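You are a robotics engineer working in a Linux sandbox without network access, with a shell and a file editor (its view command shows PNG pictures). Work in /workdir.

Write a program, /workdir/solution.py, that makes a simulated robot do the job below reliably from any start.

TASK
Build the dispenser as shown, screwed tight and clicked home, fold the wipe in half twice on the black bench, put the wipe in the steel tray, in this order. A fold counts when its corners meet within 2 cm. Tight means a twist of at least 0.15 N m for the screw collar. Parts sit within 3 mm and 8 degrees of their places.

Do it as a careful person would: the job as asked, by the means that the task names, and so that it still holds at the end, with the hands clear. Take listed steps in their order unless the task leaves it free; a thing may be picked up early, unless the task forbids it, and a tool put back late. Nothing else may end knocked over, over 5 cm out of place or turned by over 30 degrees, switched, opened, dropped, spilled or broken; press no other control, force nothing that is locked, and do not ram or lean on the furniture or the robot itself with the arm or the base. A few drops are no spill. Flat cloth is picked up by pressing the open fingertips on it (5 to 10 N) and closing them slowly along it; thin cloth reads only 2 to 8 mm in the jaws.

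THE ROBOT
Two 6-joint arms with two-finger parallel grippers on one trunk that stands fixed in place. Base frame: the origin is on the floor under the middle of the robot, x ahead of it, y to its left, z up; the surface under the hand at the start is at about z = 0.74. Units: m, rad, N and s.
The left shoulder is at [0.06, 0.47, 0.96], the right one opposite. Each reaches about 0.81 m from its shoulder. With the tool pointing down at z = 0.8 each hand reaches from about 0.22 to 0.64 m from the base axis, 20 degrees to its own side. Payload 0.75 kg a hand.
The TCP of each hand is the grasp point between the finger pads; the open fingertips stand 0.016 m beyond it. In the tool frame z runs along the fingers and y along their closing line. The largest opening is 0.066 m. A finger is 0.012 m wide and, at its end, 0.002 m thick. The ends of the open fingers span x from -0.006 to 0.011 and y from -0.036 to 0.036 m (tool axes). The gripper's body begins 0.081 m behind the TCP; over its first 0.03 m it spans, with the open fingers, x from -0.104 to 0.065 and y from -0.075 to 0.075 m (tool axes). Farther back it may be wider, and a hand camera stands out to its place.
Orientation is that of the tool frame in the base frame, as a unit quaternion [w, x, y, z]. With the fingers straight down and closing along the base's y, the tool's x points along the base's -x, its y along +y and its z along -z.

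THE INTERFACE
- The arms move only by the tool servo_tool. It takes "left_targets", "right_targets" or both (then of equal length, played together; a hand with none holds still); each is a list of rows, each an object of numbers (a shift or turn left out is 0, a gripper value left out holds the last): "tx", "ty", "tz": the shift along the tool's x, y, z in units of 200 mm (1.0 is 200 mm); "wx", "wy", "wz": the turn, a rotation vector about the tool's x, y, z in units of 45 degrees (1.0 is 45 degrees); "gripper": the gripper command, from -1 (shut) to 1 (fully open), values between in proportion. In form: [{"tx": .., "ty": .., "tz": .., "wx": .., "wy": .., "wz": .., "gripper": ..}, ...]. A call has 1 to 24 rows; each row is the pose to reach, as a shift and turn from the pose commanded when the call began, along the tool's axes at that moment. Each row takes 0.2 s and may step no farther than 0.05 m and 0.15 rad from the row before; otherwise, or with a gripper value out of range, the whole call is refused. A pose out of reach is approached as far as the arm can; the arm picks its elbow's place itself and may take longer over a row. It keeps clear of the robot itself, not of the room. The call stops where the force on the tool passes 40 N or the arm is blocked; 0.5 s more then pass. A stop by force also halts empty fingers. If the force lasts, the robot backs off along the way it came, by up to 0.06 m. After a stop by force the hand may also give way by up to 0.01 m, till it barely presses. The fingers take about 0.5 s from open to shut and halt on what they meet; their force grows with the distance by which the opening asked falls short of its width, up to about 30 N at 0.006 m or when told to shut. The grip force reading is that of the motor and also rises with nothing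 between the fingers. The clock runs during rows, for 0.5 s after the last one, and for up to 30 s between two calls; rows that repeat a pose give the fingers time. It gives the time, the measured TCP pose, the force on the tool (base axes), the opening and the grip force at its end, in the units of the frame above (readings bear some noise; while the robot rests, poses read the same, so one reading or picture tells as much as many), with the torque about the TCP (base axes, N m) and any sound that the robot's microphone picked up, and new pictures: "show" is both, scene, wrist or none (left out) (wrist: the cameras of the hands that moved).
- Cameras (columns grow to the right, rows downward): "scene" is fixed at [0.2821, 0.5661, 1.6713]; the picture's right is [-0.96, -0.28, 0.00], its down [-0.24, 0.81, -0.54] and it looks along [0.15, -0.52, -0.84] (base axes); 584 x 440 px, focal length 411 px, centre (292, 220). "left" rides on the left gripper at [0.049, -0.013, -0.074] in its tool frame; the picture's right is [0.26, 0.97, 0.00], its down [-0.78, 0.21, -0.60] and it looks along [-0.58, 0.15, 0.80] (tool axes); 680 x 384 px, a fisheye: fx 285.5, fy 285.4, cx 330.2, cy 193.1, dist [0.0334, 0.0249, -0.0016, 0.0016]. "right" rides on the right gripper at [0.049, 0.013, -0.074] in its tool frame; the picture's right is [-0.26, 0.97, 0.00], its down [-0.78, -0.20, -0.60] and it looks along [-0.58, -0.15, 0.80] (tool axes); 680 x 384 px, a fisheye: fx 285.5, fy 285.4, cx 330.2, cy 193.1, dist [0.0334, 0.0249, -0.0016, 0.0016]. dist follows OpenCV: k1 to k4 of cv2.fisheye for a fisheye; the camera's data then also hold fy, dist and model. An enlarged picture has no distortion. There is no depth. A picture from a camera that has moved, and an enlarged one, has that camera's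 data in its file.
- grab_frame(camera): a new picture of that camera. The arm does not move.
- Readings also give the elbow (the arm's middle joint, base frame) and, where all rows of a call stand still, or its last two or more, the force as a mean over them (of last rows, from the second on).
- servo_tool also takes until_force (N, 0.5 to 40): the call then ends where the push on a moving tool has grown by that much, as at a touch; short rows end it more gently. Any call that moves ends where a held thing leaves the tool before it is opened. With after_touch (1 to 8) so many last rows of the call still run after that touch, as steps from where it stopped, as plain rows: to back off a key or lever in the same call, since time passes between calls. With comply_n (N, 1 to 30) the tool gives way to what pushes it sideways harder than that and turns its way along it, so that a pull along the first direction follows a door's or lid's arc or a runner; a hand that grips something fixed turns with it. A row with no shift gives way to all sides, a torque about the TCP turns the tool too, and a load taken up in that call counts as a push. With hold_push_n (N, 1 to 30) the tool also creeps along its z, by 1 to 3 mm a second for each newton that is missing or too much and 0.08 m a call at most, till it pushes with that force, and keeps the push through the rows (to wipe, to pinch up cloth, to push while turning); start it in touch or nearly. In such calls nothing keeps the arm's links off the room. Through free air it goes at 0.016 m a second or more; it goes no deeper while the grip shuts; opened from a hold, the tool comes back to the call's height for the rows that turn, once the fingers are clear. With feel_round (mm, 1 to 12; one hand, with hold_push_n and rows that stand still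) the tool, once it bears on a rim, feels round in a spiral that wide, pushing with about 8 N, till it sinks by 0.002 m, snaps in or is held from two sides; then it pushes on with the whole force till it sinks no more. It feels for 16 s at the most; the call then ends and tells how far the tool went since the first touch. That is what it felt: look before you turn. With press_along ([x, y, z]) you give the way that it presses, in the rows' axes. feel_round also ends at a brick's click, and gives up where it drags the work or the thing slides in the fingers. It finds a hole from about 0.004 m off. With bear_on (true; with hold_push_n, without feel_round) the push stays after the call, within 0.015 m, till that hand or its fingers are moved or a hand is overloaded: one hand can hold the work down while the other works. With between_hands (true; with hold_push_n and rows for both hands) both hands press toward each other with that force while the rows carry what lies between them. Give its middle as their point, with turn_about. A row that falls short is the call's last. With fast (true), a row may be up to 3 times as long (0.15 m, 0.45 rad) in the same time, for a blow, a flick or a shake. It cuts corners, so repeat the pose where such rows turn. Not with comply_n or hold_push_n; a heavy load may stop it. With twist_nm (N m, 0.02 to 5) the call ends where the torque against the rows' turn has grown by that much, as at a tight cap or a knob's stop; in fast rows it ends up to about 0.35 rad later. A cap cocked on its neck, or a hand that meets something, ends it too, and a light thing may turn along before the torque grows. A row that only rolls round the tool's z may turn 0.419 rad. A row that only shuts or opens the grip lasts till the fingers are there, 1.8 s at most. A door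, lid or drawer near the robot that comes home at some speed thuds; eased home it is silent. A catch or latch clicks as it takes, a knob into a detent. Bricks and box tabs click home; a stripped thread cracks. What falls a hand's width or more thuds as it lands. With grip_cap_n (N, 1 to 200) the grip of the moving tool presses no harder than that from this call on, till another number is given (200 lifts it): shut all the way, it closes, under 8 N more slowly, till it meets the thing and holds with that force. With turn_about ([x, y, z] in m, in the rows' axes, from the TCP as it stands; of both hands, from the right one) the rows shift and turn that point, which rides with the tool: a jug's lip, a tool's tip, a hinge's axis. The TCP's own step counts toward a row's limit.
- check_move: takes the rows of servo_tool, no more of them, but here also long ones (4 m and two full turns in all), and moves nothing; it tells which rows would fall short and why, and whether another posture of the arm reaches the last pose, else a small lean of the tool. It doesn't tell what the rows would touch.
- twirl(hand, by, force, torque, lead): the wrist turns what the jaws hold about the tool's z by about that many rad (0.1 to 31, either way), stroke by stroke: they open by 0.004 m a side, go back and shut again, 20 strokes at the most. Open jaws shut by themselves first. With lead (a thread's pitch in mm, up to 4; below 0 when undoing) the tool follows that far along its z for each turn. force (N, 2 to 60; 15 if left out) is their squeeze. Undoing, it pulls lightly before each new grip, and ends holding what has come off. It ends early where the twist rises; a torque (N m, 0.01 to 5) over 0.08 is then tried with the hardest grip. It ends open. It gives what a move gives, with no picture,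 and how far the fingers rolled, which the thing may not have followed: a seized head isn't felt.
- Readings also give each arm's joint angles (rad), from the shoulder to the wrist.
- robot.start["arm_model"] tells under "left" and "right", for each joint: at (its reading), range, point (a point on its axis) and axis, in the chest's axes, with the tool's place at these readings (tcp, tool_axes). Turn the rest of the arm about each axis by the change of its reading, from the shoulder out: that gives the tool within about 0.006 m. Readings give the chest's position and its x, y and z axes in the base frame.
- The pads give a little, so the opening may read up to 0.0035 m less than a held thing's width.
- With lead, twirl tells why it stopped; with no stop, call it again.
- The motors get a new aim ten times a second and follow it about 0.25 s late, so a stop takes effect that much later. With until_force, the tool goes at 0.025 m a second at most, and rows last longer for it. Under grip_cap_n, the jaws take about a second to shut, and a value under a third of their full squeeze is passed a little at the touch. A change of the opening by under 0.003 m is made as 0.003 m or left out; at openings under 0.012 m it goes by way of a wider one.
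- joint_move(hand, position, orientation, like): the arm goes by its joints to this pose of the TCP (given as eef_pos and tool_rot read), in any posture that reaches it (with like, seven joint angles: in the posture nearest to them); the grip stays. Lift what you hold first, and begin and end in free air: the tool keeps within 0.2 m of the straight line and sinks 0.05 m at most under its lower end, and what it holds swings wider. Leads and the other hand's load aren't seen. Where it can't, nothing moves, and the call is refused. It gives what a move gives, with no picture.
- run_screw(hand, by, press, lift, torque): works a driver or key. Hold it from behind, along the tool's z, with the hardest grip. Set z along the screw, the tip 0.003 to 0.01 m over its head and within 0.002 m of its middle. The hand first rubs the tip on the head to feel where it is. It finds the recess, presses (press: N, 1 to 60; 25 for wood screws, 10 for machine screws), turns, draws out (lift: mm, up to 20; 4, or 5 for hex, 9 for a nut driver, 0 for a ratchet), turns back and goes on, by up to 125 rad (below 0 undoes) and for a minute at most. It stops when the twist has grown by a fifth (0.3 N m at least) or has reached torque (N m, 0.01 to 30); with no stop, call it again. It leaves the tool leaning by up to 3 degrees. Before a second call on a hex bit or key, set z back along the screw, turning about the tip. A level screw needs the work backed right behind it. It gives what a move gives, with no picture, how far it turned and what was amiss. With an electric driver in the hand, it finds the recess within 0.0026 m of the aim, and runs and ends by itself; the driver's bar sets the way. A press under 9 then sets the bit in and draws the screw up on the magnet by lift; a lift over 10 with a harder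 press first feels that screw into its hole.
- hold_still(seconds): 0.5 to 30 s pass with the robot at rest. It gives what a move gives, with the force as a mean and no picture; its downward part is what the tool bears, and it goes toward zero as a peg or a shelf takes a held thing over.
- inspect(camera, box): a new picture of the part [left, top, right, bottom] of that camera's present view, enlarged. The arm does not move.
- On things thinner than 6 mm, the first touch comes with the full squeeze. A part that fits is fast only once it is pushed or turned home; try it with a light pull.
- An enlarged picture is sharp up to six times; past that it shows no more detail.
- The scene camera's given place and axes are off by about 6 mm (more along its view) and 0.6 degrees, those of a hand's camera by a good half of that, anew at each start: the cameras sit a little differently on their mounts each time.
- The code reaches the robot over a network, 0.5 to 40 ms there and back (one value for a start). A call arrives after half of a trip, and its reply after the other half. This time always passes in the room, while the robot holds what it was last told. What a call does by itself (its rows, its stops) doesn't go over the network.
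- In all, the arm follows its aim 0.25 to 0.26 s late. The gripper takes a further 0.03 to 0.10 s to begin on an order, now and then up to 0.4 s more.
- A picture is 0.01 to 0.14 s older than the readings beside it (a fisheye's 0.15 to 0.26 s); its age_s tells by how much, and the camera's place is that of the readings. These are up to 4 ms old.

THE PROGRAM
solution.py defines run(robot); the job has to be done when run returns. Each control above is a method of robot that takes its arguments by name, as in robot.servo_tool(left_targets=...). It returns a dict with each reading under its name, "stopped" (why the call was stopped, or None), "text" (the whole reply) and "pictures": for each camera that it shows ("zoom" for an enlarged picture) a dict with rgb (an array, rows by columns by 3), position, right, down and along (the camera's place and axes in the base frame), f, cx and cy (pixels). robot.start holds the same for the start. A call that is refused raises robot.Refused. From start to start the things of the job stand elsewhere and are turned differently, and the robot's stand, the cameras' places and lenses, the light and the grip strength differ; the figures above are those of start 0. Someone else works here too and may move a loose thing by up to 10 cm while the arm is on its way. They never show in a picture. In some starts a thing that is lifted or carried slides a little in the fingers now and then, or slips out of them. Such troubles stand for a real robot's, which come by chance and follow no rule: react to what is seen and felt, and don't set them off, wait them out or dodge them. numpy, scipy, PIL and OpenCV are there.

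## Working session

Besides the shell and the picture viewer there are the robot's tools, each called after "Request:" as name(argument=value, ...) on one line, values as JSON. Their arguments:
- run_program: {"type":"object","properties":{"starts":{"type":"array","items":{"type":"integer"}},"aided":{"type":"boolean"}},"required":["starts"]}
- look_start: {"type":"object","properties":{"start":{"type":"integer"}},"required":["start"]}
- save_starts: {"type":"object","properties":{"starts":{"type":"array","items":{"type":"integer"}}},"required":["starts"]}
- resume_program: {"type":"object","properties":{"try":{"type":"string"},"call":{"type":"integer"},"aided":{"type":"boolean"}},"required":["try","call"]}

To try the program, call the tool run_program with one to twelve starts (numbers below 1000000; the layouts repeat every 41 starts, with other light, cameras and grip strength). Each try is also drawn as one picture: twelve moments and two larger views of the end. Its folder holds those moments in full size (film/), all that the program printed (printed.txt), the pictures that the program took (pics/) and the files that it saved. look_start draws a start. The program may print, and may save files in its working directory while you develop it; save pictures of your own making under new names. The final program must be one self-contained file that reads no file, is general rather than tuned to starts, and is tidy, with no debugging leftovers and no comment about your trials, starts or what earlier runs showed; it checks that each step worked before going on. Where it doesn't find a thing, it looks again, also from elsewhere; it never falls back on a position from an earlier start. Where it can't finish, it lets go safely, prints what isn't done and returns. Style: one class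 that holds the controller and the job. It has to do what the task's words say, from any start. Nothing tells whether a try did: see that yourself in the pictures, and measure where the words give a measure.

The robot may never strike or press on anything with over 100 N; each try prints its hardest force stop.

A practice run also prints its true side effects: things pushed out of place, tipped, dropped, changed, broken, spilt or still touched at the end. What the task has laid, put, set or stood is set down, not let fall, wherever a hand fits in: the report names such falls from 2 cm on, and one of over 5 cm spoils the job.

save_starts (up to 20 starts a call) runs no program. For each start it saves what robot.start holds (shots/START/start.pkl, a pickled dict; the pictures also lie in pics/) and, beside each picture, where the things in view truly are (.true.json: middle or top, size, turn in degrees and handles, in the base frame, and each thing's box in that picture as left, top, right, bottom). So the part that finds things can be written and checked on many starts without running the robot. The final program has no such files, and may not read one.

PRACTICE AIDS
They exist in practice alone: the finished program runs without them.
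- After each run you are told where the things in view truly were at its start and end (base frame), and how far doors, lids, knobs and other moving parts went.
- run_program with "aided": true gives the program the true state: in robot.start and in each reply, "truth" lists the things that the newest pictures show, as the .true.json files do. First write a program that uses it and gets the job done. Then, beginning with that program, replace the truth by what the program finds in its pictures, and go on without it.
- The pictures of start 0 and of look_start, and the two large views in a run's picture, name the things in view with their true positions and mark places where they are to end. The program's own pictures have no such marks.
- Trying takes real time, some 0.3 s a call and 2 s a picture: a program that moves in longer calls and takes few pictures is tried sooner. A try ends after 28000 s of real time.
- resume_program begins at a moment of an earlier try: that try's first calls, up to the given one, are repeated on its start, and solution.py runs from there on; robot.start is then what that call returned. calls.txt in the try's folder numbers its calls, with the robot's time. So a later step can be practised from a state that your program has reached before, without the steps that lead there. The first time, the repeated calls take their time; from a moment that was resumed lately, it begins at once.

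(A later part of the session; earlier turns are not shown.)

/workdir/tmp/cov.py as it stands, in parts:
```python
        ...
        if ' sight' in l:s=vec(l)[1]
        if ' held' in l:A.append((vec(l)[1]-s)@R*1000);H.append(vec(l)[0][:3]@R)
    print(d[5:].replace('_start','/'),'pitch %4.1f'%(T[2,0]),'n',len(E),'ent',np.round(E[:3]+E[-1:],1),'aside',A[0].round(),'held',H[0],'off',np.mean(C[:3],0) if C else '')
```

```bash
cd /workdir && cat src/20_arm.py && sed -n 1,112p src/06_parts.py
```

```text
    # ------------------------------------------------------------------ kinematics

    def describe_arm(self, name):
        """Geometry, friction estimate and calibration of one arm."""
        start = self.robot.start
        model = start['arm_model'][name]
        used = [0, 1, 3, 4, 5, 6]
        at = np.array(model['at'])[used]
        axes = np.array(model['axis'])[used]
        _, shoulder, elbow, _, wrist, _ = np.array(model['point'])[used]
        upper, fore, hand = elbow - shoulder, wrist - elbow, np.array(model['tcp']) - wrist
        arm = Record(
            name=name, shoulder=shoulder + start['chest position'], lengths=norm([upper, fore, hand]),
            crook=np.arctan2(upper[:2] @ unit((wrist - shoulder)[:2]), upper[2]) - at[1],
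            signs=np.sign([axes[0, 2], 1, 1, axes[3] @ fore, 1, axes[5] @ hand]),
            limits=np.array(model['range'])[used],
            sag=np.array([0, -0.009, -0.004, 0, 0, 0]),                     # middle of each joint's dead band
            play=np.array([0.0065, 0.012, 0.009, 0.003, 0.0025, 0.0055]),   # half of its width
            unsure=False,                                                   # the robot has changed its own aim
            errors=np.zeros(len(ARM_ERRORS)), held=None, rested=True,
            balance=self.white_balance(start['pictures'][name]['rgb']))
        self.note_readings(arm, start)
        arm.command = arm.q + arm.sag
        arm.mount = inverse(self.forward(arm, arm.q)) @ self.given_pose(start['pictures'][name])
        arm.lens = self.make_view(arm, start['pictures'][name])
        return arm

    @staticmethod
    def forward(arm, q):
        """Tool pose at these joint angles."""
        upper, fore, hand = arm.lengths
        a, b = q[1] + arm.crook, q[1] + q[2]
        waist = turn(Z * q[0])
        R = waist @ turn(Y * b) @ turn(Z * q[3]) @ turn(Y * q[4]) @ turn(Z * q[5])
        wrist = waist @ [upper * np.sin(a) + fore * np.sin(b), 0, upper * np.cos(a) + fore * np.cos(b)]
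        return pose(arm.shoulder + wrist + hand * R[:, 2], R)

    @staticmethod
    def backward(arm, T):
        """Joint angles (elbow up, wrist bent down) for tool poses; the arm is stretched if they are too far."""
        upper, fore, hand = arm.lengths
        wrist = T[..., :3, 3] - hand * T[..., :3, 2] - arm.shoulder
        reach = np.minimum(norm(wrist), upper + fore - 1e-6)
        waist, zenith = azimuth(wrist), np.arctan2(norm(wrist[..., :2]), wrist[..., 2])
        a = zenith - np.arccos((upper ** 2 + reach ** 2 - fore ** 2) / (2 * upper * reach))
        b = zenith + np.arccos((fore ** 2 + reach ** 2 - upper ** 2) / (2 * fore * reach))
        c, s = np.cos(waist), np.sin(waist)
        axes = [[c * np.cos(b), s * np.cos(b), -np.sin(b)], [-s, c, 0 * b], [c * np.sin(b), s * np.sin(b), np.cos(b)]]
        W = np.einsum('ij...,...jk->ik...', axes, T[..., :3, :3])
        return np.array([waist, a - arm.crook, b - a + arm.crook, np.arctan2(W[1, 2], W[0, 2]),
                         np.arccos(np.clip(W[2, 2], -1, 1)), np.arctan2(W[2, 1], -W[2, 0])]).T

    def tool(self, arm, q=None, errors=None):
        """Where the tool truly is at these (or the present) joint readings."""
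        q = arm.q if q is None else q
        errors = arm.errors if errors is None else errors
        return shifted(self.forward(arm, q + errors[:6]), errors[6:9])

    def joints(self, arm, T):
        """The joint readings at which the tool truly has this pose."""
        return self.backward(arm, shifted(T, -arm.errors[6:9])) - arm.errors[:6]

    def strain(self, arm, T):
        """How awkward poses are for the arm: 0 is easy, 1 or more is not to be used."""
        q = self.joints(arm, T)
        bend = q[..., 2] - arm.crook
        room = np.minimum(q - arm.limits[:, 0], arm.limits[:, 1] - q)[..., [0, 1, 3, 4, 5]].min(-1)
        return np.max([(0.85 - bend) / 0.4, (bend - 2.2) / 0.35, (0.7 - q[..., 4]) / 0.52, (0.4 - room) / 0.33], 0, initial=0)

    # ------------------------------------------------------------------ motion

    def note_readings(self, arm, reply):
        w, x, y, z = reply[arm.name + '_tool_rot']
        arm.q = self.backward(arm, pose(reply[arm.name + '_eef_pos'], Rotation.from_quat([x, y, z, w]).as_matrix()))
        arm.posture = list(reply[arm.name + '_joint angles'])
        arm.width = reply[arm.name + '_grip_width']
        arm.force = np.array(reply.get(arm.name + '_mean force', reply[arm.name + '_contact_force']))
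        arm.torque = np.array(reply[arm.name + '_ft_torque'])

    def call(self, control, **arguments):
        """Use one of the robot's controls and note what it reads afterwards."""
        reply = getattr(self.robot, control)(**arguments)
        self.sounds += str(reply.get('heard') or '')
        for arm in self.arms:
            self.note_readings(arm, reply)
        return reply

    def drive(self, moves, free=True, relax=False, steady=False, **options):
        """Play joint paths of equal length, given as (arm, joint rows, openings or None).

        Each joint is aimed past its target by its dead band; with steady, the way of the whole path counts for
        that. In free air what is left over teaches the band. With relax the aim ends in the middle of the band,
        where the joint doesn't creep.
        """
        plans, pushes = [], []
        for arm, path, openings in moves:
            way = np.vstack([arm.q, path])
            index, span = np.arange(1, len(way)), len(way) if steady else 2
            ahead = way[np.minimum(index + span, len(path))] - way[np.maximum(index - span - 1, 0)]
            push = np.clip(ahead / 0.0015, -1, 1) ** 3
            aims = way[1:] + arm.sag + arm.play * push
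            plans.append((arm, np.vstack([aims, aims[-1], way[-1] + arm.sag]) if relax else aims, openings))
            pushes.append(push[-1])
        reply = self.play(plans, **options)
        for (arm, path, _), push in zip(moves, pushes):
            if free and not arm.unsure:
                miss = np.clip(path[-1] - arm.q, -0.015, 0.015) * (np.abs(push) > 0.9)
                arm.sag += miss * [0.4, 0.4, 0.4, 0.3, 0.2, 0.3]
                arm.play = np.clip(arm.play + 0.08 * miss * push, 0.001, 0.02)
        return reply

    def play(self, plans, **options):
        """Send the motors these aims, given as (arm, joint rows, openings or None); steps that are too long are split."""
        arms, aims, done = [arm for arm, _, _ in plans], np.stack([aims for _, aims, _ in plans], axis=1), 0
        while done < len(aims):
            origins, rows = [inverse(self.forward(arm, arm.command)) for arm in arms], np.zeros((len(arms), 6))
            targets = {arm.name + '_targets': [] for arm in arms}
            for _ in range(24):
                commands, before = np.array([arm.command for arm in arms]), rows
                for share in 0.5 ** np.arange(12):
                    between = commands + share * (aims[done] - commands)
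                    rows = np.array([offset(pose(), origin @ self.forward(arm, q)) for arm, origin, q in zip(arms, origins, between)])
                    if np.all(norm((rows - before).reshape(-1, 2, 3)) < (0.0495, 0.148)):
                        break
                for (arm, _, openings), arm.command, row in zip(plans, between, rows / np.repeat([0.2, np.pi / 4], 3)):
                    grip = {} if openings is None else {'gripper': self.grip_value(np.take(openings, done, mode='clip'))}
                    targets[arm.name + '_targets'].append(dict(zip(ROW_KEYS, row.tolist()), **grip))
                done += share == 1
                if done == len(aims):
                    break
            reply = self.call('servo_tool', **targets, **options)
            for arm in arms:
                arm.rested = False
                if reply['stopped'] or 'out of reach' in reply['text']:
                    arm.command, arm.unsure = arm.q + arm.sag, True
            if reply['stopped']:
                break
        for arm in arms:
            self.check_grip(arm, reply)
        return reply

    @staticmethod
    def grip_value(opening):
        return float(np.clip(2 * opening / OPENING - 1, -1, 1))

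    def anchor(self, arm):
        """In free air, give the motors an aim that is known again."""
        if arm.unsure:
            aim = arm.q + arm.sag
            T = self.forward(arm, aim)
            x, y, z, w = Rotation.from_matrix(T[:3, :3]).as_quat().tolist()
            self.call('joint_move', hand=arm.name, position=T[:3, 3].tolist(), orientation=[w, x, y, z], like=arm.posture)
            self.note('anchor', aim - arm.sag - arm.q)  # dev
            arm.command, arm.unsure, arm.rested = aim, False, False

    def line(self, arm, goal, start=None, speed=0.034, rows=None):
        """Joint rows along the straight line to a pose, easing off at the end; speed is the longest step."""
        start = self.tool(arm) if start is None else start
        first, last = self.joints(arm, start), self.joints(arm, goal)

        def between(s):
            return pose(start[:3, 3] + s * (goal - start)[:3, 3], self.tool(arm, first + s * (last - first))[:3, :3])

        shares = np.linspace(0, 1, 13)
        poses = [between(s) for s in shares]
        effort = np.cumsum([0] + [max(norm((b - a)[:3, 3]) / speed, angle_between(a, b) / 0.105, 1e-6)
                                  for a, b in zip(poses, poses[1:])])
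        steps = self.eased(rows or effort[-1]) * effort[-1]
        return np.array([self.joints(arm, between(s)) for s in np.interp(steps, effort, shares)])

    @staticmethod
    def eased(length):
        """Fractions of a way that is so many full steps long, with short first and last steps."""
        steps = np.r_[0.6, np.ones(max(0, int(np.ceil(length - 1.4)))), 0.6, 0.2]
        return np.cumsum(steps) / steps.sum()

    def move(self, arm, goal, opening=None, speed=0.034, **options):
        return self.drive([(arm, self.line(arm, goal, speed=speed), opening)], **options)

    def nudge(self, arm, point, shift):
        """Shift a point of the tool a little by three joints alone; friction keeps the others just where they are."""
        here, joints = self.tool(arm), np.eye(6)[[1, 3, 4]]
        effect = np.array([offset(here, self.tool(arm, arm.q + 1e-3 * joint), point)[:3] for joint in joints]) * 1e3
        change = np.linalg.solve(effect @ effect.T + 4e-4 * np.eye(3), effect @ shift) @ joints
        shares = np.linspace(0, 1, int(norm(shift) / 0.003) + 2)[1:]
        return self.drive([(arm, arm.q + np.outer(shares, change), None)], free=False, relax=True, steady=True)

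    @staticmethod
    def slant(arm, point):
        """The way that a point goes, for each unit of depth, when the shoulder alone lowers it."""
        lever = point - arm.shoulder
        return heading(azimuth(lever)) * lever[2] / norm(lever[:2]) - Z

    def settle(self, arm, goal, point, tolerance):
        """Bring a point of the tool, which is near its place, right there."""
        slant = self.slant(arm, apply(goal, point))
        for _ in range(7):
            miss = offset(self.tool(arm), goal, point)[:3]
            aside = miss + slant * miss[2]
            self.note('settle', aside[:2], miss[2] * 1000)  # dev
            if norm(aside) < tolerance and abs(miss[2]) < 0.0018:
                break
            if norm(aside) < 0.0035:
                self.nudge(arm, point, miss if abs(miss[2]) > 0.0012 else aside)
            else:
                self.move(arm, goal, speed=0.015, relax=True)

    def jaws(self, arm, opening, **options):
        """Open or shut the jaws where the hand stands."""
        rows = [{'gripper': self.grip_value(opening)}] * 2
        return self.call('servo_tool', **{arm.name + '_targets': rows}, **options)

    def loading(self, arm, point, force=0.0, twist=0.0):
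        """How far to aim each joint ahead for a point of the tool to bear straight down and to twist clockwise."""
        here = self.tool(arm)
        effect = np.array([offset(here, self.tool(arm, arm.q - nudge), point) for nudge in 1e-4 * np.eye(6)]) * 1e4
        return (force * effect[:, 2] + twist * effect[:, 5]) / STIFFNESS

    def press(self, arm, point, force, twist=0.0):
        """Load what the tool touches or holds."""
        shares = np.r_[np.linspace(0, 1, int(force / 3) + 2)[1:], 1]
        path = arm.q + np.outer(shares, self.loading(arm, point, force, twist))
        return self.drive([(arm, path, None)], free=False, steady=True)

    def ease(self, arm):
        """Let the arm stand without pushing."""
        return self.drive([(arm, [arm.q], None)], free=False)
def square(z, half):
    return ring(z, 0, (half, half), count=4)


def labels(half_width, distance, heights):
    """Outlines of the bands of a label on each of four walls."""
    return [np.array([[distance, -half_width, low], [distance, half_width, low], [distance, half_width, high],
                      [distance, -half_width, high]]) / 1000 @ turn(Z * wall * np.pi / 2).T
            for wall in range(4) for low, high in zip(heights, heights[1:])]


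FORMS = {
    'bottle': shape([np.vstack([lathe((0, 1.9), (2, 3.85), (67.3, 3.85), (69.3, 2.35), half=(22.2, 22.2)),
                                ring(72, 15.1)]), lathe((72, 15.1), (85, 15.2), (85.9, 14.7))],
                    [ring(85.9, 9)] + labels(20.1, 26.15, (27.6, 53.3, 59.8)), middle=43, hue=(34, 14), sides=4,
                    marks=[(square(62, 27), 1)], blur=4),
    'pump': shape([lathe((-72.4, 2.8), (-30.2, 2.8)), lathe((-30.2, 2.8), (-24.1, 7.6), (0, 7.6)),
                   lathe((0, 14.5), (2.1, 14.5)), lathe((2.1, 6.2), (33.2, 6.2), (33.7, 5.7)),
                   lathe((33.7, 3.2), (40, 3.2), (40.5, 2.7))], middle=-16, sides=1,
                  rest=pose(Z * 0.0143, turn(Y * np.radians(80.9))),
                  marks=[(ring(7, 0, (21, 2.8), (-50, 0), 4), 1), (ring(13, 0, (13, 7.6), (-14, 0), 4), 1),
                         (ring(13, 0, (2, 14), (1, 0), 4), 1), (ring(18, 0, (16, 4), (20, 0), 4), 1)]),
    'stem': shape([lathe((33.7, 3.2), (39.3, 3.2), (40.5, 2))], [ring(40.5, 2), ring(39.3, 3.2), ring(33.7, 5.45)],
                  middle=36),
    'collar': shape([lathe((0, 20.9), (10.8, 20.9), (13.1, 20.6), (13.8, 20.3))], [ring(13.7, 20.4), ring(13.8, 7.35)],
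                    middle=7, hue=(0, 16), marks=[(ring(10, 21), 1)], blur=3),
    'sleeve': shape([lathe((0, 10.5), (0.6, 11.15), (24.5, 11.15), (25.1, 10.55))],
                    [ring(25.1, 10.55), ring(25.1, 7.4), ring(24.5, 6.8)], [ring(0.6, 6.8)], mouth=(0.0245, 0.0065),
                    middle=12.5, hue=(152, 25), marks=[(ring(16, 12), 1)], blur=3),
    'dish': shape([lathe((0, 7), (8.5, 22.8), (20, 23.55))],
                  [ring(20, 23.55), ring(20, 22.2)], [ring(13.5, 17)], mouth=(0.02, 0.0217), middle=14,
                  marks=[(ring(20, 23.5), 1)]),
    'cover': shape([lathe((0, 27.2), (12.2, 27.2), (13.95, 26.45), (14.7, 24.7))], middle=7.5, hue=(214, 20),
                   marks=[(ring(10, 27.5), 1)], blur=3),
    'nest': shape([block((-32, 32), (-46.2, 46.2), (0, 1.6)), block((-32.1, 32.1), (-32.1, 32.1), (1.6, 21.5))],
                  [square(21.5, 32.1), square(21.5, 28)], middle=15, sides=2,
                  marks=[(square(21.5, 32), 1), (ring(1.6, 0, (32, 46), count=4), 1)]),
    'stand': shape([lathe((0, 28), (4.8, 28)), lathe((4.8, 14), (78.9, 14))],
                   [ring(4.8, 28), ring(78.9, 14), ring(78.9, 9.1)], middle=40,
                   marks=[(ring(4.8, 28), 1), (ring(78.9, 14), 1), (ring(78.9, 9.1), -1)]),
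    'tray': shape([lathe((0, 6), (22, 10), half=(100, 100))], [ring(22, 10, (100, 100))], middle=11, sides=4,
                  marks=[(ring(22, 10, (100, 100)), 1)], blur=4),
    'leaflet': shape([np.vstack([block((-96, 96), (-210, 210), (0,)), block((-2, 2), (-210, 210), (265,))])],
                     middle=100, sides=2, marks=[(ring(0, 0, (96, 210), count=4), 1)], blur=5),
    'wipe': shape([block((-152, 152), (-152, 152), (0, 1))], hue=(195, 30), sides=4, marks=[(square(1, 152), 1)],
                  blur=12),
    'corner': shape([], [np.array([[0, 0, 1], [22, 0, 1], [0, 0, 1], [0, 22, 1]]) / 1000], middle=1, sides=1,
                    marks=[(np.array([[0, 0, 1], [30, 0, 1], [0, 30, 1]]) / 1000, 1.6)], blur=1.5),
}

# The hand in its tool frame; the finger is the one on the side of +y, with the jaws shut.
FINGER = [np.vstack([block((-1, 9), (0, 2), (16,)), block((-27, 20), (6, 25), (-50,))]),
          block((-28, 28), (6, 27), (-78, -47))]
PALM = [block((-22, 22), (-78, 78), (-108, -75)), block((15, 66), (-26, 26), (-97, -68)),
        block((-117, -20), (-27, 27), (-142, -94)), block((-42, 42), (-42, 42), (-250, -85))]
PAD = np.array([0.0035, 0, 0.012])       # middle of the gripping ends of the fingers
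HUB = np.array([0, 0, 0.012])            # the point between them that stays put when the wrist rolls
TIP = np.array([0.004, 0, FINGERTIP])    # middle of the fingertips
FINGER_FACES, PALM_FACES = [faces(body) for body in FINGER], [faces(body) for body in PALM]
FINGER_SKIN, PALM_SKIN = [np.vstack([surface_points(body, 0.014) for body in bodies]) for bodies in (FINGER, PALM)]
ROBOT_STAND = surface_points(block((120, 185), (-620, 620), (740, 835)), 0.02)

# Where a part may be gripped: height on its axis and width there. It is fitted with the first of these grips.
GRIPS = {'bottle': [(0.078, 0.029)], 'pump': [(0.019, 0.012), (-0.014, 0.0145), (-0.040, 0.005)],
         'collar': [(0.007, 0.040)], 'sleeve': [(0.014, 0.021)], 'dish': [(0.014, 0.046)], 'cover': [(0.007, 0.053)]}

# The dispenser from the bottom up. A part is aimed at onto, to within play, and ends seat above that one's origin. So
# far above the seat it clears the work (clear) and may catch on an edge (rim). A push fit is pressed at its floor.
STEPS = {
    'bottle': Record(onto='nest', play=0.003, seat=0.004, clear=0.0175, rim=0.0175, floor=None),
    'pump': Record(onto='bottle', play=0.006, seat=0.086, clear=0.0725, rim=0.0725, floor=None),
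    'collar': Record(onto='stem', play=0.0018, seat=-0.003, clear=0.0435, rim=0.025, floor=None),
    'sleeve': Record(onto='stem', play=0.0016, seat=0.005, clear=0.0355, rim=0.0287, floor=None),
    'dish': Record(onto='stem', play=0.0015, seat=0.0337, clear=0.0068, rim=0.0068, floor=0.0135),
    'cover': Record(onto='dish', play=0.002, seat=0.0137, clear=0.0063, rim=0.0063, floor=0.0147),
}
AWKWARD = 5.0                   # a part whose grasp costs more than this is first moved to a better spot
LEAD = 0.003 / (2 * np.pi)      # how far the collar sinks for each radian
COLLAR_HOME = -0.009            # its height over the pump's origin when it is right down
NEST_SETBACK = 0.207            # how far behind the bench's front edge the nest is bolted down
SIDE = 0.303                    # of the open wipe
HALVED = np.array([[0, 1, 0], [0, -1, 0], [1, -1, 0], [1, 1, 0]]) * [0.145, SIDE / 2, 0]
LEANS = np.array([(x, y, 0) for x in np.arange(-8, 9) * 0.15 for y in np.arange(-8, 9) * 0.15 if np.hypot(x, y) < 1.25])
TILTS = Rotation.from_rotvec(np.cross(LEANS, Z)).as_matrix()
TWISTS = np.arange(-3, 4) * 0.25
CELL = 0.005                    # of the map of the room over the bench
MAP_ORIGIN, MAP_SIZE = np.array([0.05, -0.65, BENCH]), np.array([180, 260, 70])
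# Points on the hand, the room that each needs, and how far it moves along y as the jaws open.
HAND_PROBES = np.array([(*point, 0.018, 0) for body in PALM for point in surface_points(body, 0.026)]
                       + [(*point * [1, side, 1], 0.004, side / 2) for body in FINGER for point in surface_points(body, 0.02)
                          for side in (1, -1)])

# How a hand handles a corner of the wipe. Each leg of its way has stops, a speed and the number of hands that then look
# at their targets. A stop is given from the target: the fingertips' place (along the wipe's side, across toward the other
# hand, up), how far the corner should have swivelled and turned over since it was pinched, and how much that matters.
FIRST_FOLD = Record(gap=0.13, opening=0.052, bite=0.012, give=0.011, firm=(0.001, 0.001), lean=0, skew=0.2, slack=0.018, exit=(0, 0, 0.045), legs={
    'hang': ([(-0.038, 0.016, 0.325, 0.8, 0, 1)], 0.02, 0),
    'land': ([(0.152, 0.016, 0.125, 0.8, 0, 1)], 0.044, 0),
    'return': ([(0.12, 0.016, 0.1, 0.6, 0, 1), (0.078, 0.016, 0.066, 0.4, 0, 1)], 0.02, 2),
    'approach': ([(0.044, 0.016, 0.043, 0.1, 0, 1), (0.022, 0.016, 0.027, 0, 0, 2)], 0.012, 2),
    'lay': ([(0.013, 0.016, 0.012, 0, 0, 2)], 0.012, 0)})
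SECOND_FOLD = Record(gap=0.053, opening=OPENING, bite=0.015, give=0.008, firm=(0.00165, 0.001), lean=0.5, skew=0, slack=0.024, exit=(-0.02, -0.02, 0.04), legs={
    'haul': ([(0.251, 0.021, 0.115, 0, 1, 2)], 0.02, 0),
    'return': ([(0.226, 0.021, 0.095, 0, 1, 2), (0.18, 0.021, 0.09, 0, 1.4, 2)], 0.02, 1),
    'lay': ([(0.1, 0.022, 0.064, 0, 2.2, 2), (0.064, 0.025, 0.04, 0, 3, 2), (0.037, 0.026, 0.015, 0, 3, 2)], 0.012, 0)})
TRAY_LAYING = Record(gap=np.inf, opening=OPENING, bite=0.012, give=0.01, firm=(0.001,), lean=0, skew=0.2, slack=0.024, exit=(0, 0, 0.05), legs={
    'lift': ([(0.19, 0.19, 0.045, 0, 0, 1)], 0.014, 0),
    'lay': ([(0.11, 0.11, 0.045, 0, 0, 1), (0.05, 0.05, 0.03, 0, 0, 1), (0.015, 0.015, 0.014, 0, 0, 2)], 0.014, 0)})
HAULS = 0.135, 0.085            # how far the halved wipe may be drawn back as its end is turned over
HEAD_ON = 15.0                  # what it costs if the arm on the open side reaches along the halved wipe, not across it
SLIDING = 15.0                  # what it costs to slide the halved wipe elsewhere
REACH = 0.76                    # no corner farther from a shoulder, over the bench, can be handled
```

```bash
cd /workdir && sed -i "s/if ' held' in l:A/if f' held {name}' in l:A/" tmp/cov.py && python tmp/cov.py cover 037 039; python tmp/cov.py dish 037 039
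```

```text
037/41 pitch -0.2 n 8 ent [-0.  -0.4  0.   4.7] aside [-13. -49.  28.] held [0.  0.7 0.7] off [ -1.4  -1.6 104.3]
037/42 pitch  0.0 n 4 ent [-0.4 -0.6 -0.7  4.7] aside [-35. -37.  19.] held [-0.8  1.1 -5.7] off [ -1.2   0.2 105. ]
037/44 pitch -0.2 n 4 ent [ 0.7 -0.1  0.4  5.1] aside [-13. -50.  31.] held [-0.9 -0.1  0.5] off [ -0.8   0.9 104.3]
037/46 pitch -0.0 n 4 ent [ 2.1 -0.3  0.5  5. ] aside [-24. -45.  30.] held [ 0.4  0.5 -0.3] off [ -0.7   0.1 103.7]
037/49 pitch  0.0 n 3 ent [0.1 0.3 4.2 4.2] aside [-14.  50.  30.] held [-1.4  0.2  0.1] off [ -0.4  -0.6 104. ]
037/50 pitch -0.2 n 7 ent [-0.4 -0.3  2.3  5.4] aside [-14. -49.  29.] held [-0.7 -0.2  0.3] off [  1.1   0.1 103.7]
037/52 pitch  0.0 n 1 ent [5. 5.] aside [-36. -35.  27.] held [-0.3 -0.7  0.6] off 
037/53 pitch -0.2 n 3 ent [3.6 0.4 4.5 4.5] aside [-12. -47.  29.] held [-1.3 -0.3 -0.2] off [  0.3   1.  102.5]
037/55 pitch -0.2 n 1 ent [5.6 5.6] aside [-15. -51.  30.] held [-1.2 -0.3 -0.3] off 
037/57 pitch -0.0 n 2 ent [-0.4  4.9  4.9] aside [-35. -36.  30.] held [ 0.1 -0.2  0. ] off [  0.   1. 104.]
037/58 pitch -0.5 n 4 ent [-0.7 -0.4 -0.3  4.7] aside [-2. 49. 32.] held [-0.8 -0.3  0.7] off [ -0.3  -1.7 104.3]
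037/60 pitch -0.3 n 4 ent [-0.2 -0.3  1.2  4.4] aside [-24. -42.  30.] held [ 0.6 -0.3  0.1] off [ -0.8   0.5 104. ]
039/83 pitch -0.2 n 1 ent [4.8 4.8] aside [-26. -44.  28.] held [-1.4 -0.3  0.6] off 
039/84 pitch -0.6 n 14 ent [-1.4 -1.2 -1.6 -1.4] aside [-22. -42.  31.] held [-0.4  0.8  1.3] off [  2.7   0.7 104.3]
039/86 pitch -0.0 n 2 ent [0.4 4.7 4.7] aside [-26. -42.  28.] held [-1.3  1.2  0.5] off [ -1.4  -0.4 104. ]
039/88 pitch -0.8 n 7 ent [-1.  -0.7 -0.9  4.8] aside [-14. -30.  28.] held [ 0.4 -0.9 -0.1] off [  1.4   0.  105. ]
039/90 pitch -0.0 n 3 ent [-0.6 -0.6  4.8  4.8] aside [-26. -42.  30.] held [-1.6  1.1  0.5] off [  1.1  -0.2 105. ]
039/91 pitch -0.2 n 1 ent [5.1 5.1] aside [-13. -49.  28.] held [-0.1  0.9  0.2] off 
039/93 pitch -0.0 n 1 ent [4.4 4.4] aside [-33. -36.  29.] held [ 0.8 -0.7  0.2] off 
039/94 pitch -0.2 n 13 ent [-0.1  0.2  0.1  4.8] aside [-11. -49.  26.] held [-0.4  0.9 -0.1] off [  1.1  -1.3 104.3]
039/95 pitch -0.3 n 1 ent [4.5 4.5] aside [-13. -47.  31.] held [-0.5  1.1  0.3] off 
039/96 pitch -0.2 n 14 ent [-0.5 -0.6 -0.8 -0.9] aside [-13. -48.  29.] held [-1.3 -0.5  0.6] off [ -0.8   1.4 104.7]
039/97 pitch -0.3 n 2 ent [-1.   4.4  4.4] aside [-27. -44.  34.] held [-0.   1.1  1.5] off [  0.3  -1.  105. ]
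037/41 pitch -0.0 n 8 ent [0.5 1.3 2.1 4.6] aside [-8. 31. 32.] held [2.4 0.9 0.1] off [-0.6 -1.6 93.7]
037/42 pitch  0.0 n 3 ent [1.9 0.7 5.5 5.5] aside [-19. -22.  33.] held [0.9 1.  0.5] off [-0.5  0.  92. ]
037/44 pitch -0.2 n 1 ent [4.3 4.3] aside [-32.  -7.  35.] held [ 0.9 -0.1  0.1] off 
037/46 pitch -0.2 n 1 ent [4.5 4.5] aside [-28.  16.  35.] held [-0.2  0.5 -0.7] off 
037/49 pitch -0.3 n 1 ent [4.7 4.7] aside [-17.   9.  36.] held [-0.4  0.1  0.9] off 
037/50 pitch  0.0 n 1 ent [5.1 5.1] aside [-5. 31. 35.] held [ 1.3 -0.1  1.4] off 
037/52 pitch -0.2 n 1 ent [4. 4.] aside [-26.  16.  33.] held [ 0.3 -0.7  0.4] off 
037/53 pitch  0.0 n 1 ent [4.4 4.4] aside [-27.  14.  34.] held [-0.7 -0.3 -0.2] off 
037/55 pitch -0.3 n 2 ent [1.9 5.9 5.9] aside [-18.   1.  32.] held [-0.8 -0.2 -0.2] off [ 0.  0. 93.]
037/57 pitch -0.0 n 2 ent [2.2 4.8 4.8] aside [-5. 31. 33.] held [-0.6 -0.2  0.3] off [ 0.  0. 93.]
037/58 pitch  0.0 n 1 ent [7.1 7.1] aside [-24.  23.  30.] held [-0.5 -0.5  0.7] off 
037/60 pitch -0.3 n 1 ent [5.2 5.2] aside [-16.   7.  34.] held [ 0.3 -0.3  0.2] off 
039/83 pitch -0.2 n 4 ent [-0.3 -0.5 -0.8  4.3] aside [-28.  17.  33.] held [-1.6 -0.3  0.9] off [ 1.9 -0.9 94. ]
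039/84 pitch  0.2 n 5 ent [ 0.2 -0.8 -0.9  4.5] aside [-17.  28.  35.] held [-2.2  0.8  0.2] off [ 1.8 -0.5 93.7]
039/86 pitch  0.0 n 10 ent [-1.3 -1.1 -0.8  4.4] aside [-22.  24.  36.] held [0.9 1.2 0.8] off [-0.4 -2.7 94. ]
039/88 pitch -0.3 n 1 ent [5.1 5.1] aside [-19.   4.  27.] held [-1.  -0.9  0.4] off 
039/90 pitch -0.2 n 1 ent [4.9 4.9] aside [-31.   8.  33.] held [-1.1  1.1  0. ] off 
039/91 pitch  0.0 n 1 ent [4.9 4.9] aside [-15.  29.  35.] held [0.6 1.  0.2] off 
039/93 pitch -0.2 n 3 ent [-0.2  2.6  3.3  3.3] aside [-23.  23.  35.] held [ 0.5 -0.7  0.7] off [-0. -1. 94.]
039/94 pitch  0.0 n 2 ent [-0.1  4.   4. ] aside [-25. -21.  36.] held [-0.1  0.9  0.1] off [ 0. -3. 94.]
039/95 pitch -0.3 n 1 ent [5.4 5.4] aside [-17.   6.  32.] held [0.3 1.  0.5] off 
039/96 pitch -0.3 n 5 ent [0.2 0.1 0.2 5.2] aside [-32.   2.  31.] held [-0.8 -0.4  0.4] off [ 1.4 -0.9 94. ]
039/97 pitch -0.2 n 1 ent [4.9 4.9] aside [-26.  18.  35.] held [0.4 1.1 0.4] off 
```

```bash
cd /workdir && for d in runs/039_start*; do echo $d; grep -E " (turn|tighten) " $d/log.txt | grep -v TRUTH | cut -c1-140 | tail -n 7; done; cat tmp/fin.py
```

```text
runs/039_start83
181 317s turn 5.4000 -1.0000 5.3954 [ 0.5 -0.2 -3.7] [ 0.8 -1.3  7.1] 0.1700
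196 358s turn 5.4000 -1.0000 5.3934 [ 0.5  0.5 -3.7] [1.7 0.3 6.1] 0.1700
210 392s turn 5.4000 -1.0000 2.0475 [-0.2  0.9 -2.4] [ 0.9 -0.5  0.4] -0.1200
212 394s tighten [-0.001  0.    -0.002  0.019  0.014 -2.092] [ 1.1 -0.4  7.6] 0.5000
runs/039_start84
172 293s turn 5.4000 -1.0000 5.3976 [ 1.2 -1.  -2.8] [ 3.3 -2.7  9.2] 0.1600
189 334s turn 5.4000 -1.0000 5.3917 [-0.6 -0.4 -5.3] [-4.   0.7  4.1] 0.1200
205 372s turn 5.4000 -1.0000 2.3467 [ 0.5 -0.4 -2.2] [0.4 0.8 0.2] -0.1400
207 374s tighten [ 0.    -0.001 -0.002  0.013  0.008 -2.388] [ 3.  -0.5  8.8] 0.5700
runs/039_start86
191 354s tighten [ 0.015  0.035 -0.015  0.045 -0.178  1.676] [0.9 1.9 5. ] 0.1700
192 355s tighten [ 0.017  0.036 -0.017  0.051 -0.198  1.602] [3.5 0.6 4.8] 0.1000
193 356s tighten [ 0.019  0.037 -0.018  0.055 -0.215  1.528] [2.9 0.5 5.6] 0.2000
194 358s tighten [ 0.022  0.039 -0.018  0.061 -0.237  1.457] [1.1 1.  6.9] 0.1700
195 359s tighten [ 0.024  0.039 -0.019  0.067 -0.259  1.387] [3.  1.1 6.2] 0.1600
209 386s turn 5.4000 -1.0000 0.1327 [ 1.   0.4 -1.3] [ 0.4 -1.3  1.3] -0.1000
211 388s tighten [  -0.1    0.1   -1.2   15.4  -10.1 -187.2] [-1.9  1.1  6.1] 0.5800
runs/039_start88
154 252s turn 2.4000 -0.9801 2.3894 [-0.8  0.6 -2.1] [-11.7   8.5   4.4] 0.1100
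174 288s turn 2.4000 -0.9801 2.3700 [ 0.   4.8 -7.4] [-11.7   9.6   1.1] 0.1600
188 316s turn 2.4000 -0.9801 2.3823 [ 0.4  2.7 -2.5] [-10.9   6.9   2.6] 0.1500
204 344s turn 2.4000 -0.9801 2.3806 [ 1.1  2.1 -3.8] [-11.7   9.3   1.1] 0.1200
218 370s turn 2.4000 -0.9801 2.3802 [ 1.5  0.9 -0.3] [-11.9   9.4   5.9] 0.1500
234 397s turn 2.4000 -0.9801 1.1397 [-1.8  3.9 -3.6] [-9.6  8.8 -0.2] -0.0800
236 399s tighten [-0.002  0.003 -0.004  0.002  0.014 -1.189] [-2.   2.2  6.1] 0.4600
runs/039_start90
159 282s turn 5.4000 -1.0000 5.3908 [ 0.4 -0.3 -2.8] [ 0.2 -0.5  5.6] 0.1800
174 322s turn 5.4000 -1.0000 5.3988 [-0.4 -0.8 -3.3] [-2.8  1.   6.3] 0.1700
187 357s turn 5.4000 -1.0000 2.3379 [ 0.4 -0.9 -1.7] [-2.7  1.5  0.8] -0.0900
189 359s tighten [ 0.    -0.002 -0.002  0.021  0.006 -2.391] [ 3.8 -1.6  6.8] 0.5700
runs/039_start91
243 441s tighten [ 0.01   0.025 -0.004  0.048 -0.124  1.512] [3.1 0.9 7. ] 0.1600
244 442s tighten [ 0.01   0.025 -0.004  0.053 -0.133  1.442] [2.  0.2 7.5] 0.2300
245 443s tighten [ 0.011  0.026 -0.004  0.061 -0.141  1.371] [5.7 0.  7. ] 0.2000
246 444s tighten [ 0.011  0.025 -0.003  0.069 -0.148  1.304] [1.1 1.5 7.2] 0.1900
247 445s tighten [ 0.012  0.026 -0.003  0.079 -0.156  1.242] [2.1 1.  7.5] 0.1700
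262 473s turn 5.4000 -1.0000 0.2685 [-0.1 -0.4 -2. ] [-5.3  2.3  0.4] -0.0400
264 475s tighten [ 0.001 -0.001 -0.002  0.013 -0.007 -0.323] [ 3.4 -2.8 10.2] 0.6600
runs/039_start93
150 262s turn 5.4000 -1.0000 5.3973 [ 0.6  0.  -2.6] [ 4.1 -2.8  8.6] 0.1700
165 302s turn 5.4000 -1.0000 5.3897 [ 0.8 -0.  -1.3] [-5.   3.9  7.1] 0.1100
179 340s turn 5.4000 -1.0000 3.1757 [-3.3  8.2 -5.7] [ 1.6 -0.1  2.5] -0.1400
181 342s tighten [-0.004  0.01  -0.006  0.026 -0.06   3.053] [-3.6  4.4  7.8] 0.5100
runs/039_start94
143 249s turn 5.4000 -1.0000 5.3904 [-0.3 -0.8 -3.2] [ 0.5 -1.4  6.6] 0.2100
159 290s turn 5.4000 -1.0000 5.3984 [ 0.2 -0.3 -2.9] [-2.9  0.3  4.9] 0.1000
173 323s turn 5.4000 -1.0000 2.1148 [-0.7 -1.1 -2.2] [-2.9  1.9 -0.3] -0.1900
175 325s tighten [-0.    -0.002 -0.002  0.013  0.009 -2.167] [ 1.4 -0.9  5.3] 0.5200
runs/039_start95
181 301s turn 2.6000 -0.8776 2.5953 [-1.8 -1.6 -4.1] [-13.3   5.6   1.5] 0.1300
196 330s turn 2.6000 -0.8776 2.5726 [-1.2 -1.1 -2.5] [-13.5   5.3   1.3] 0.2100
209 355s turn 2.6000 -0.8776 2.5894 [-1.3 -3.3 -1.4] [-13.1   4.9   2.8] 0.1200
223 383s turn 2.6000 -0.8776 2.5893 [-0.2 -1.7 -2. ] [-12.5   5.1   0.6] 0.1400
237 411s turn 2.6000 -0.8776 2.5736 [ 0.7 -1.7  0.3] [ 6.7 -3.8  0.5] -0.0400
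239 414s tighten [ 0.001 -0.002 -0.     0.01  -0.01  -2.613] [-2.4  0.2  8.8] 0.6600
runs/039_start96
231 437s tighten [-0.026 -0.019 -0.005  0.101  0.1   -2.209] [-3.4  4.8  6.2] 0.1500
232 438s tighten [-0.029 -0.02  -0.01   0.114  0.119 -2.282] [ 1.  -1.9  3.9] 0.1700
233 439s tighten [-0.033 -0.022 -0.016  0.121  0.142 -2.35 ] [-2.9  2.6  1.9] 0.1500
234 440s tighten [-0.036 -0.023 -0.022  0.127  0.169 -2.422] [-2.1  3.1  2.7] 0.1400
235 442s tighten [-0.038 -0.024 -0.027  0.135  0.19  -2.494] [-2.2  2.1  2.4] 0.1300
248 463s turn 5.4000 -1.0000 0.4354 [ 0.1 -0.1 -4.7] [-2.6  0.6  0.7] -0.0300
250 465s tighten [-0.    -0.001 -0.005  0.007 -0.012 -0.48 ] [ 3.9 -3.4  8.2] 0.6400
runs/039_start97
146 257s turn 5.4000 -1.0000 5.4010 [ 1.3 -0.9 -2.7] [ 2.  -1.2  7.3] 0.0600
161 294s turn 5.4000 -1.0000 5.3990 [ 0.3 -0.4 -2.7] [-5.3  2.8  7.6] 0.0400
174 328s turn 5.4000 -1.0000 2.1284 [-0.1 -0.3 -2.7] [-3.   0.8 -0.5] -0.0600
176 330s tighten [ 0.001 -0.001 -0.003  0.015  0.013 -2.18 ] [ 3.5 -0.9  9.6] 0.4700
runs/039_start99
226 426s tighten [-0.015 -0.011  0.002  0.073  0.059 -2.168] [ 3.4 -2.6 10.7] 0.1800
227 427s tighten [-0.016 -0.014  0.002  0.096  0.068 -2.239] [ 0.2 -0.2  9.8] 0.1700
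228 428s tighten [-0.017 -0.016  0.001  0.118  0.08  -2.308] [-1.3  0.2  8.4] 0.1700
229 429s tighten [-0.017 -0.016  0.001  0.14   0.097 -2.37 ] [ 0.5 -0.4  9. ] 0.2400
230 430s tighten [-0.018 -0.017  0.001  0.164  0.115 -2.431] [-3.8  3.7  9.9] 0.1900
231 432s tighten [-0.018 -0.018  0.001  0.185  0.134 -2.493] [-2.5  0.9 10.2] 0.2000
232 433s tighten [-0.018 -0.018  0.001  0.201  0.154 -2.555] [-1.8  1.9  9.3] 0.2400
import sys;sys.path.insert(0,'tools')
from pool2 import *
for run in sys.argv[1:]:
  for R in load(run):
    def f(S):
        P=np.vstack([[0,0,0],S[1:]]);D=P[:,None]-P
        return ' '.join('(%3d %3d %2d)'%tuple(p) for p in S[1:])+' max %2d/%2d'%(np.linalg.norm(D,axis=2).max(),np.linalg.norm(D[...,:2],axis=2).max())
    a=R[2]['st'].get('found') or R[2]['st'].get('smooth');b=R[3]['st'].get('laid')
    print('%-7s'%R['id'],f(a[-1]) if a else '-','| tray',f(b[-1]) if b else '-', b[-1][0] if b else '')
```

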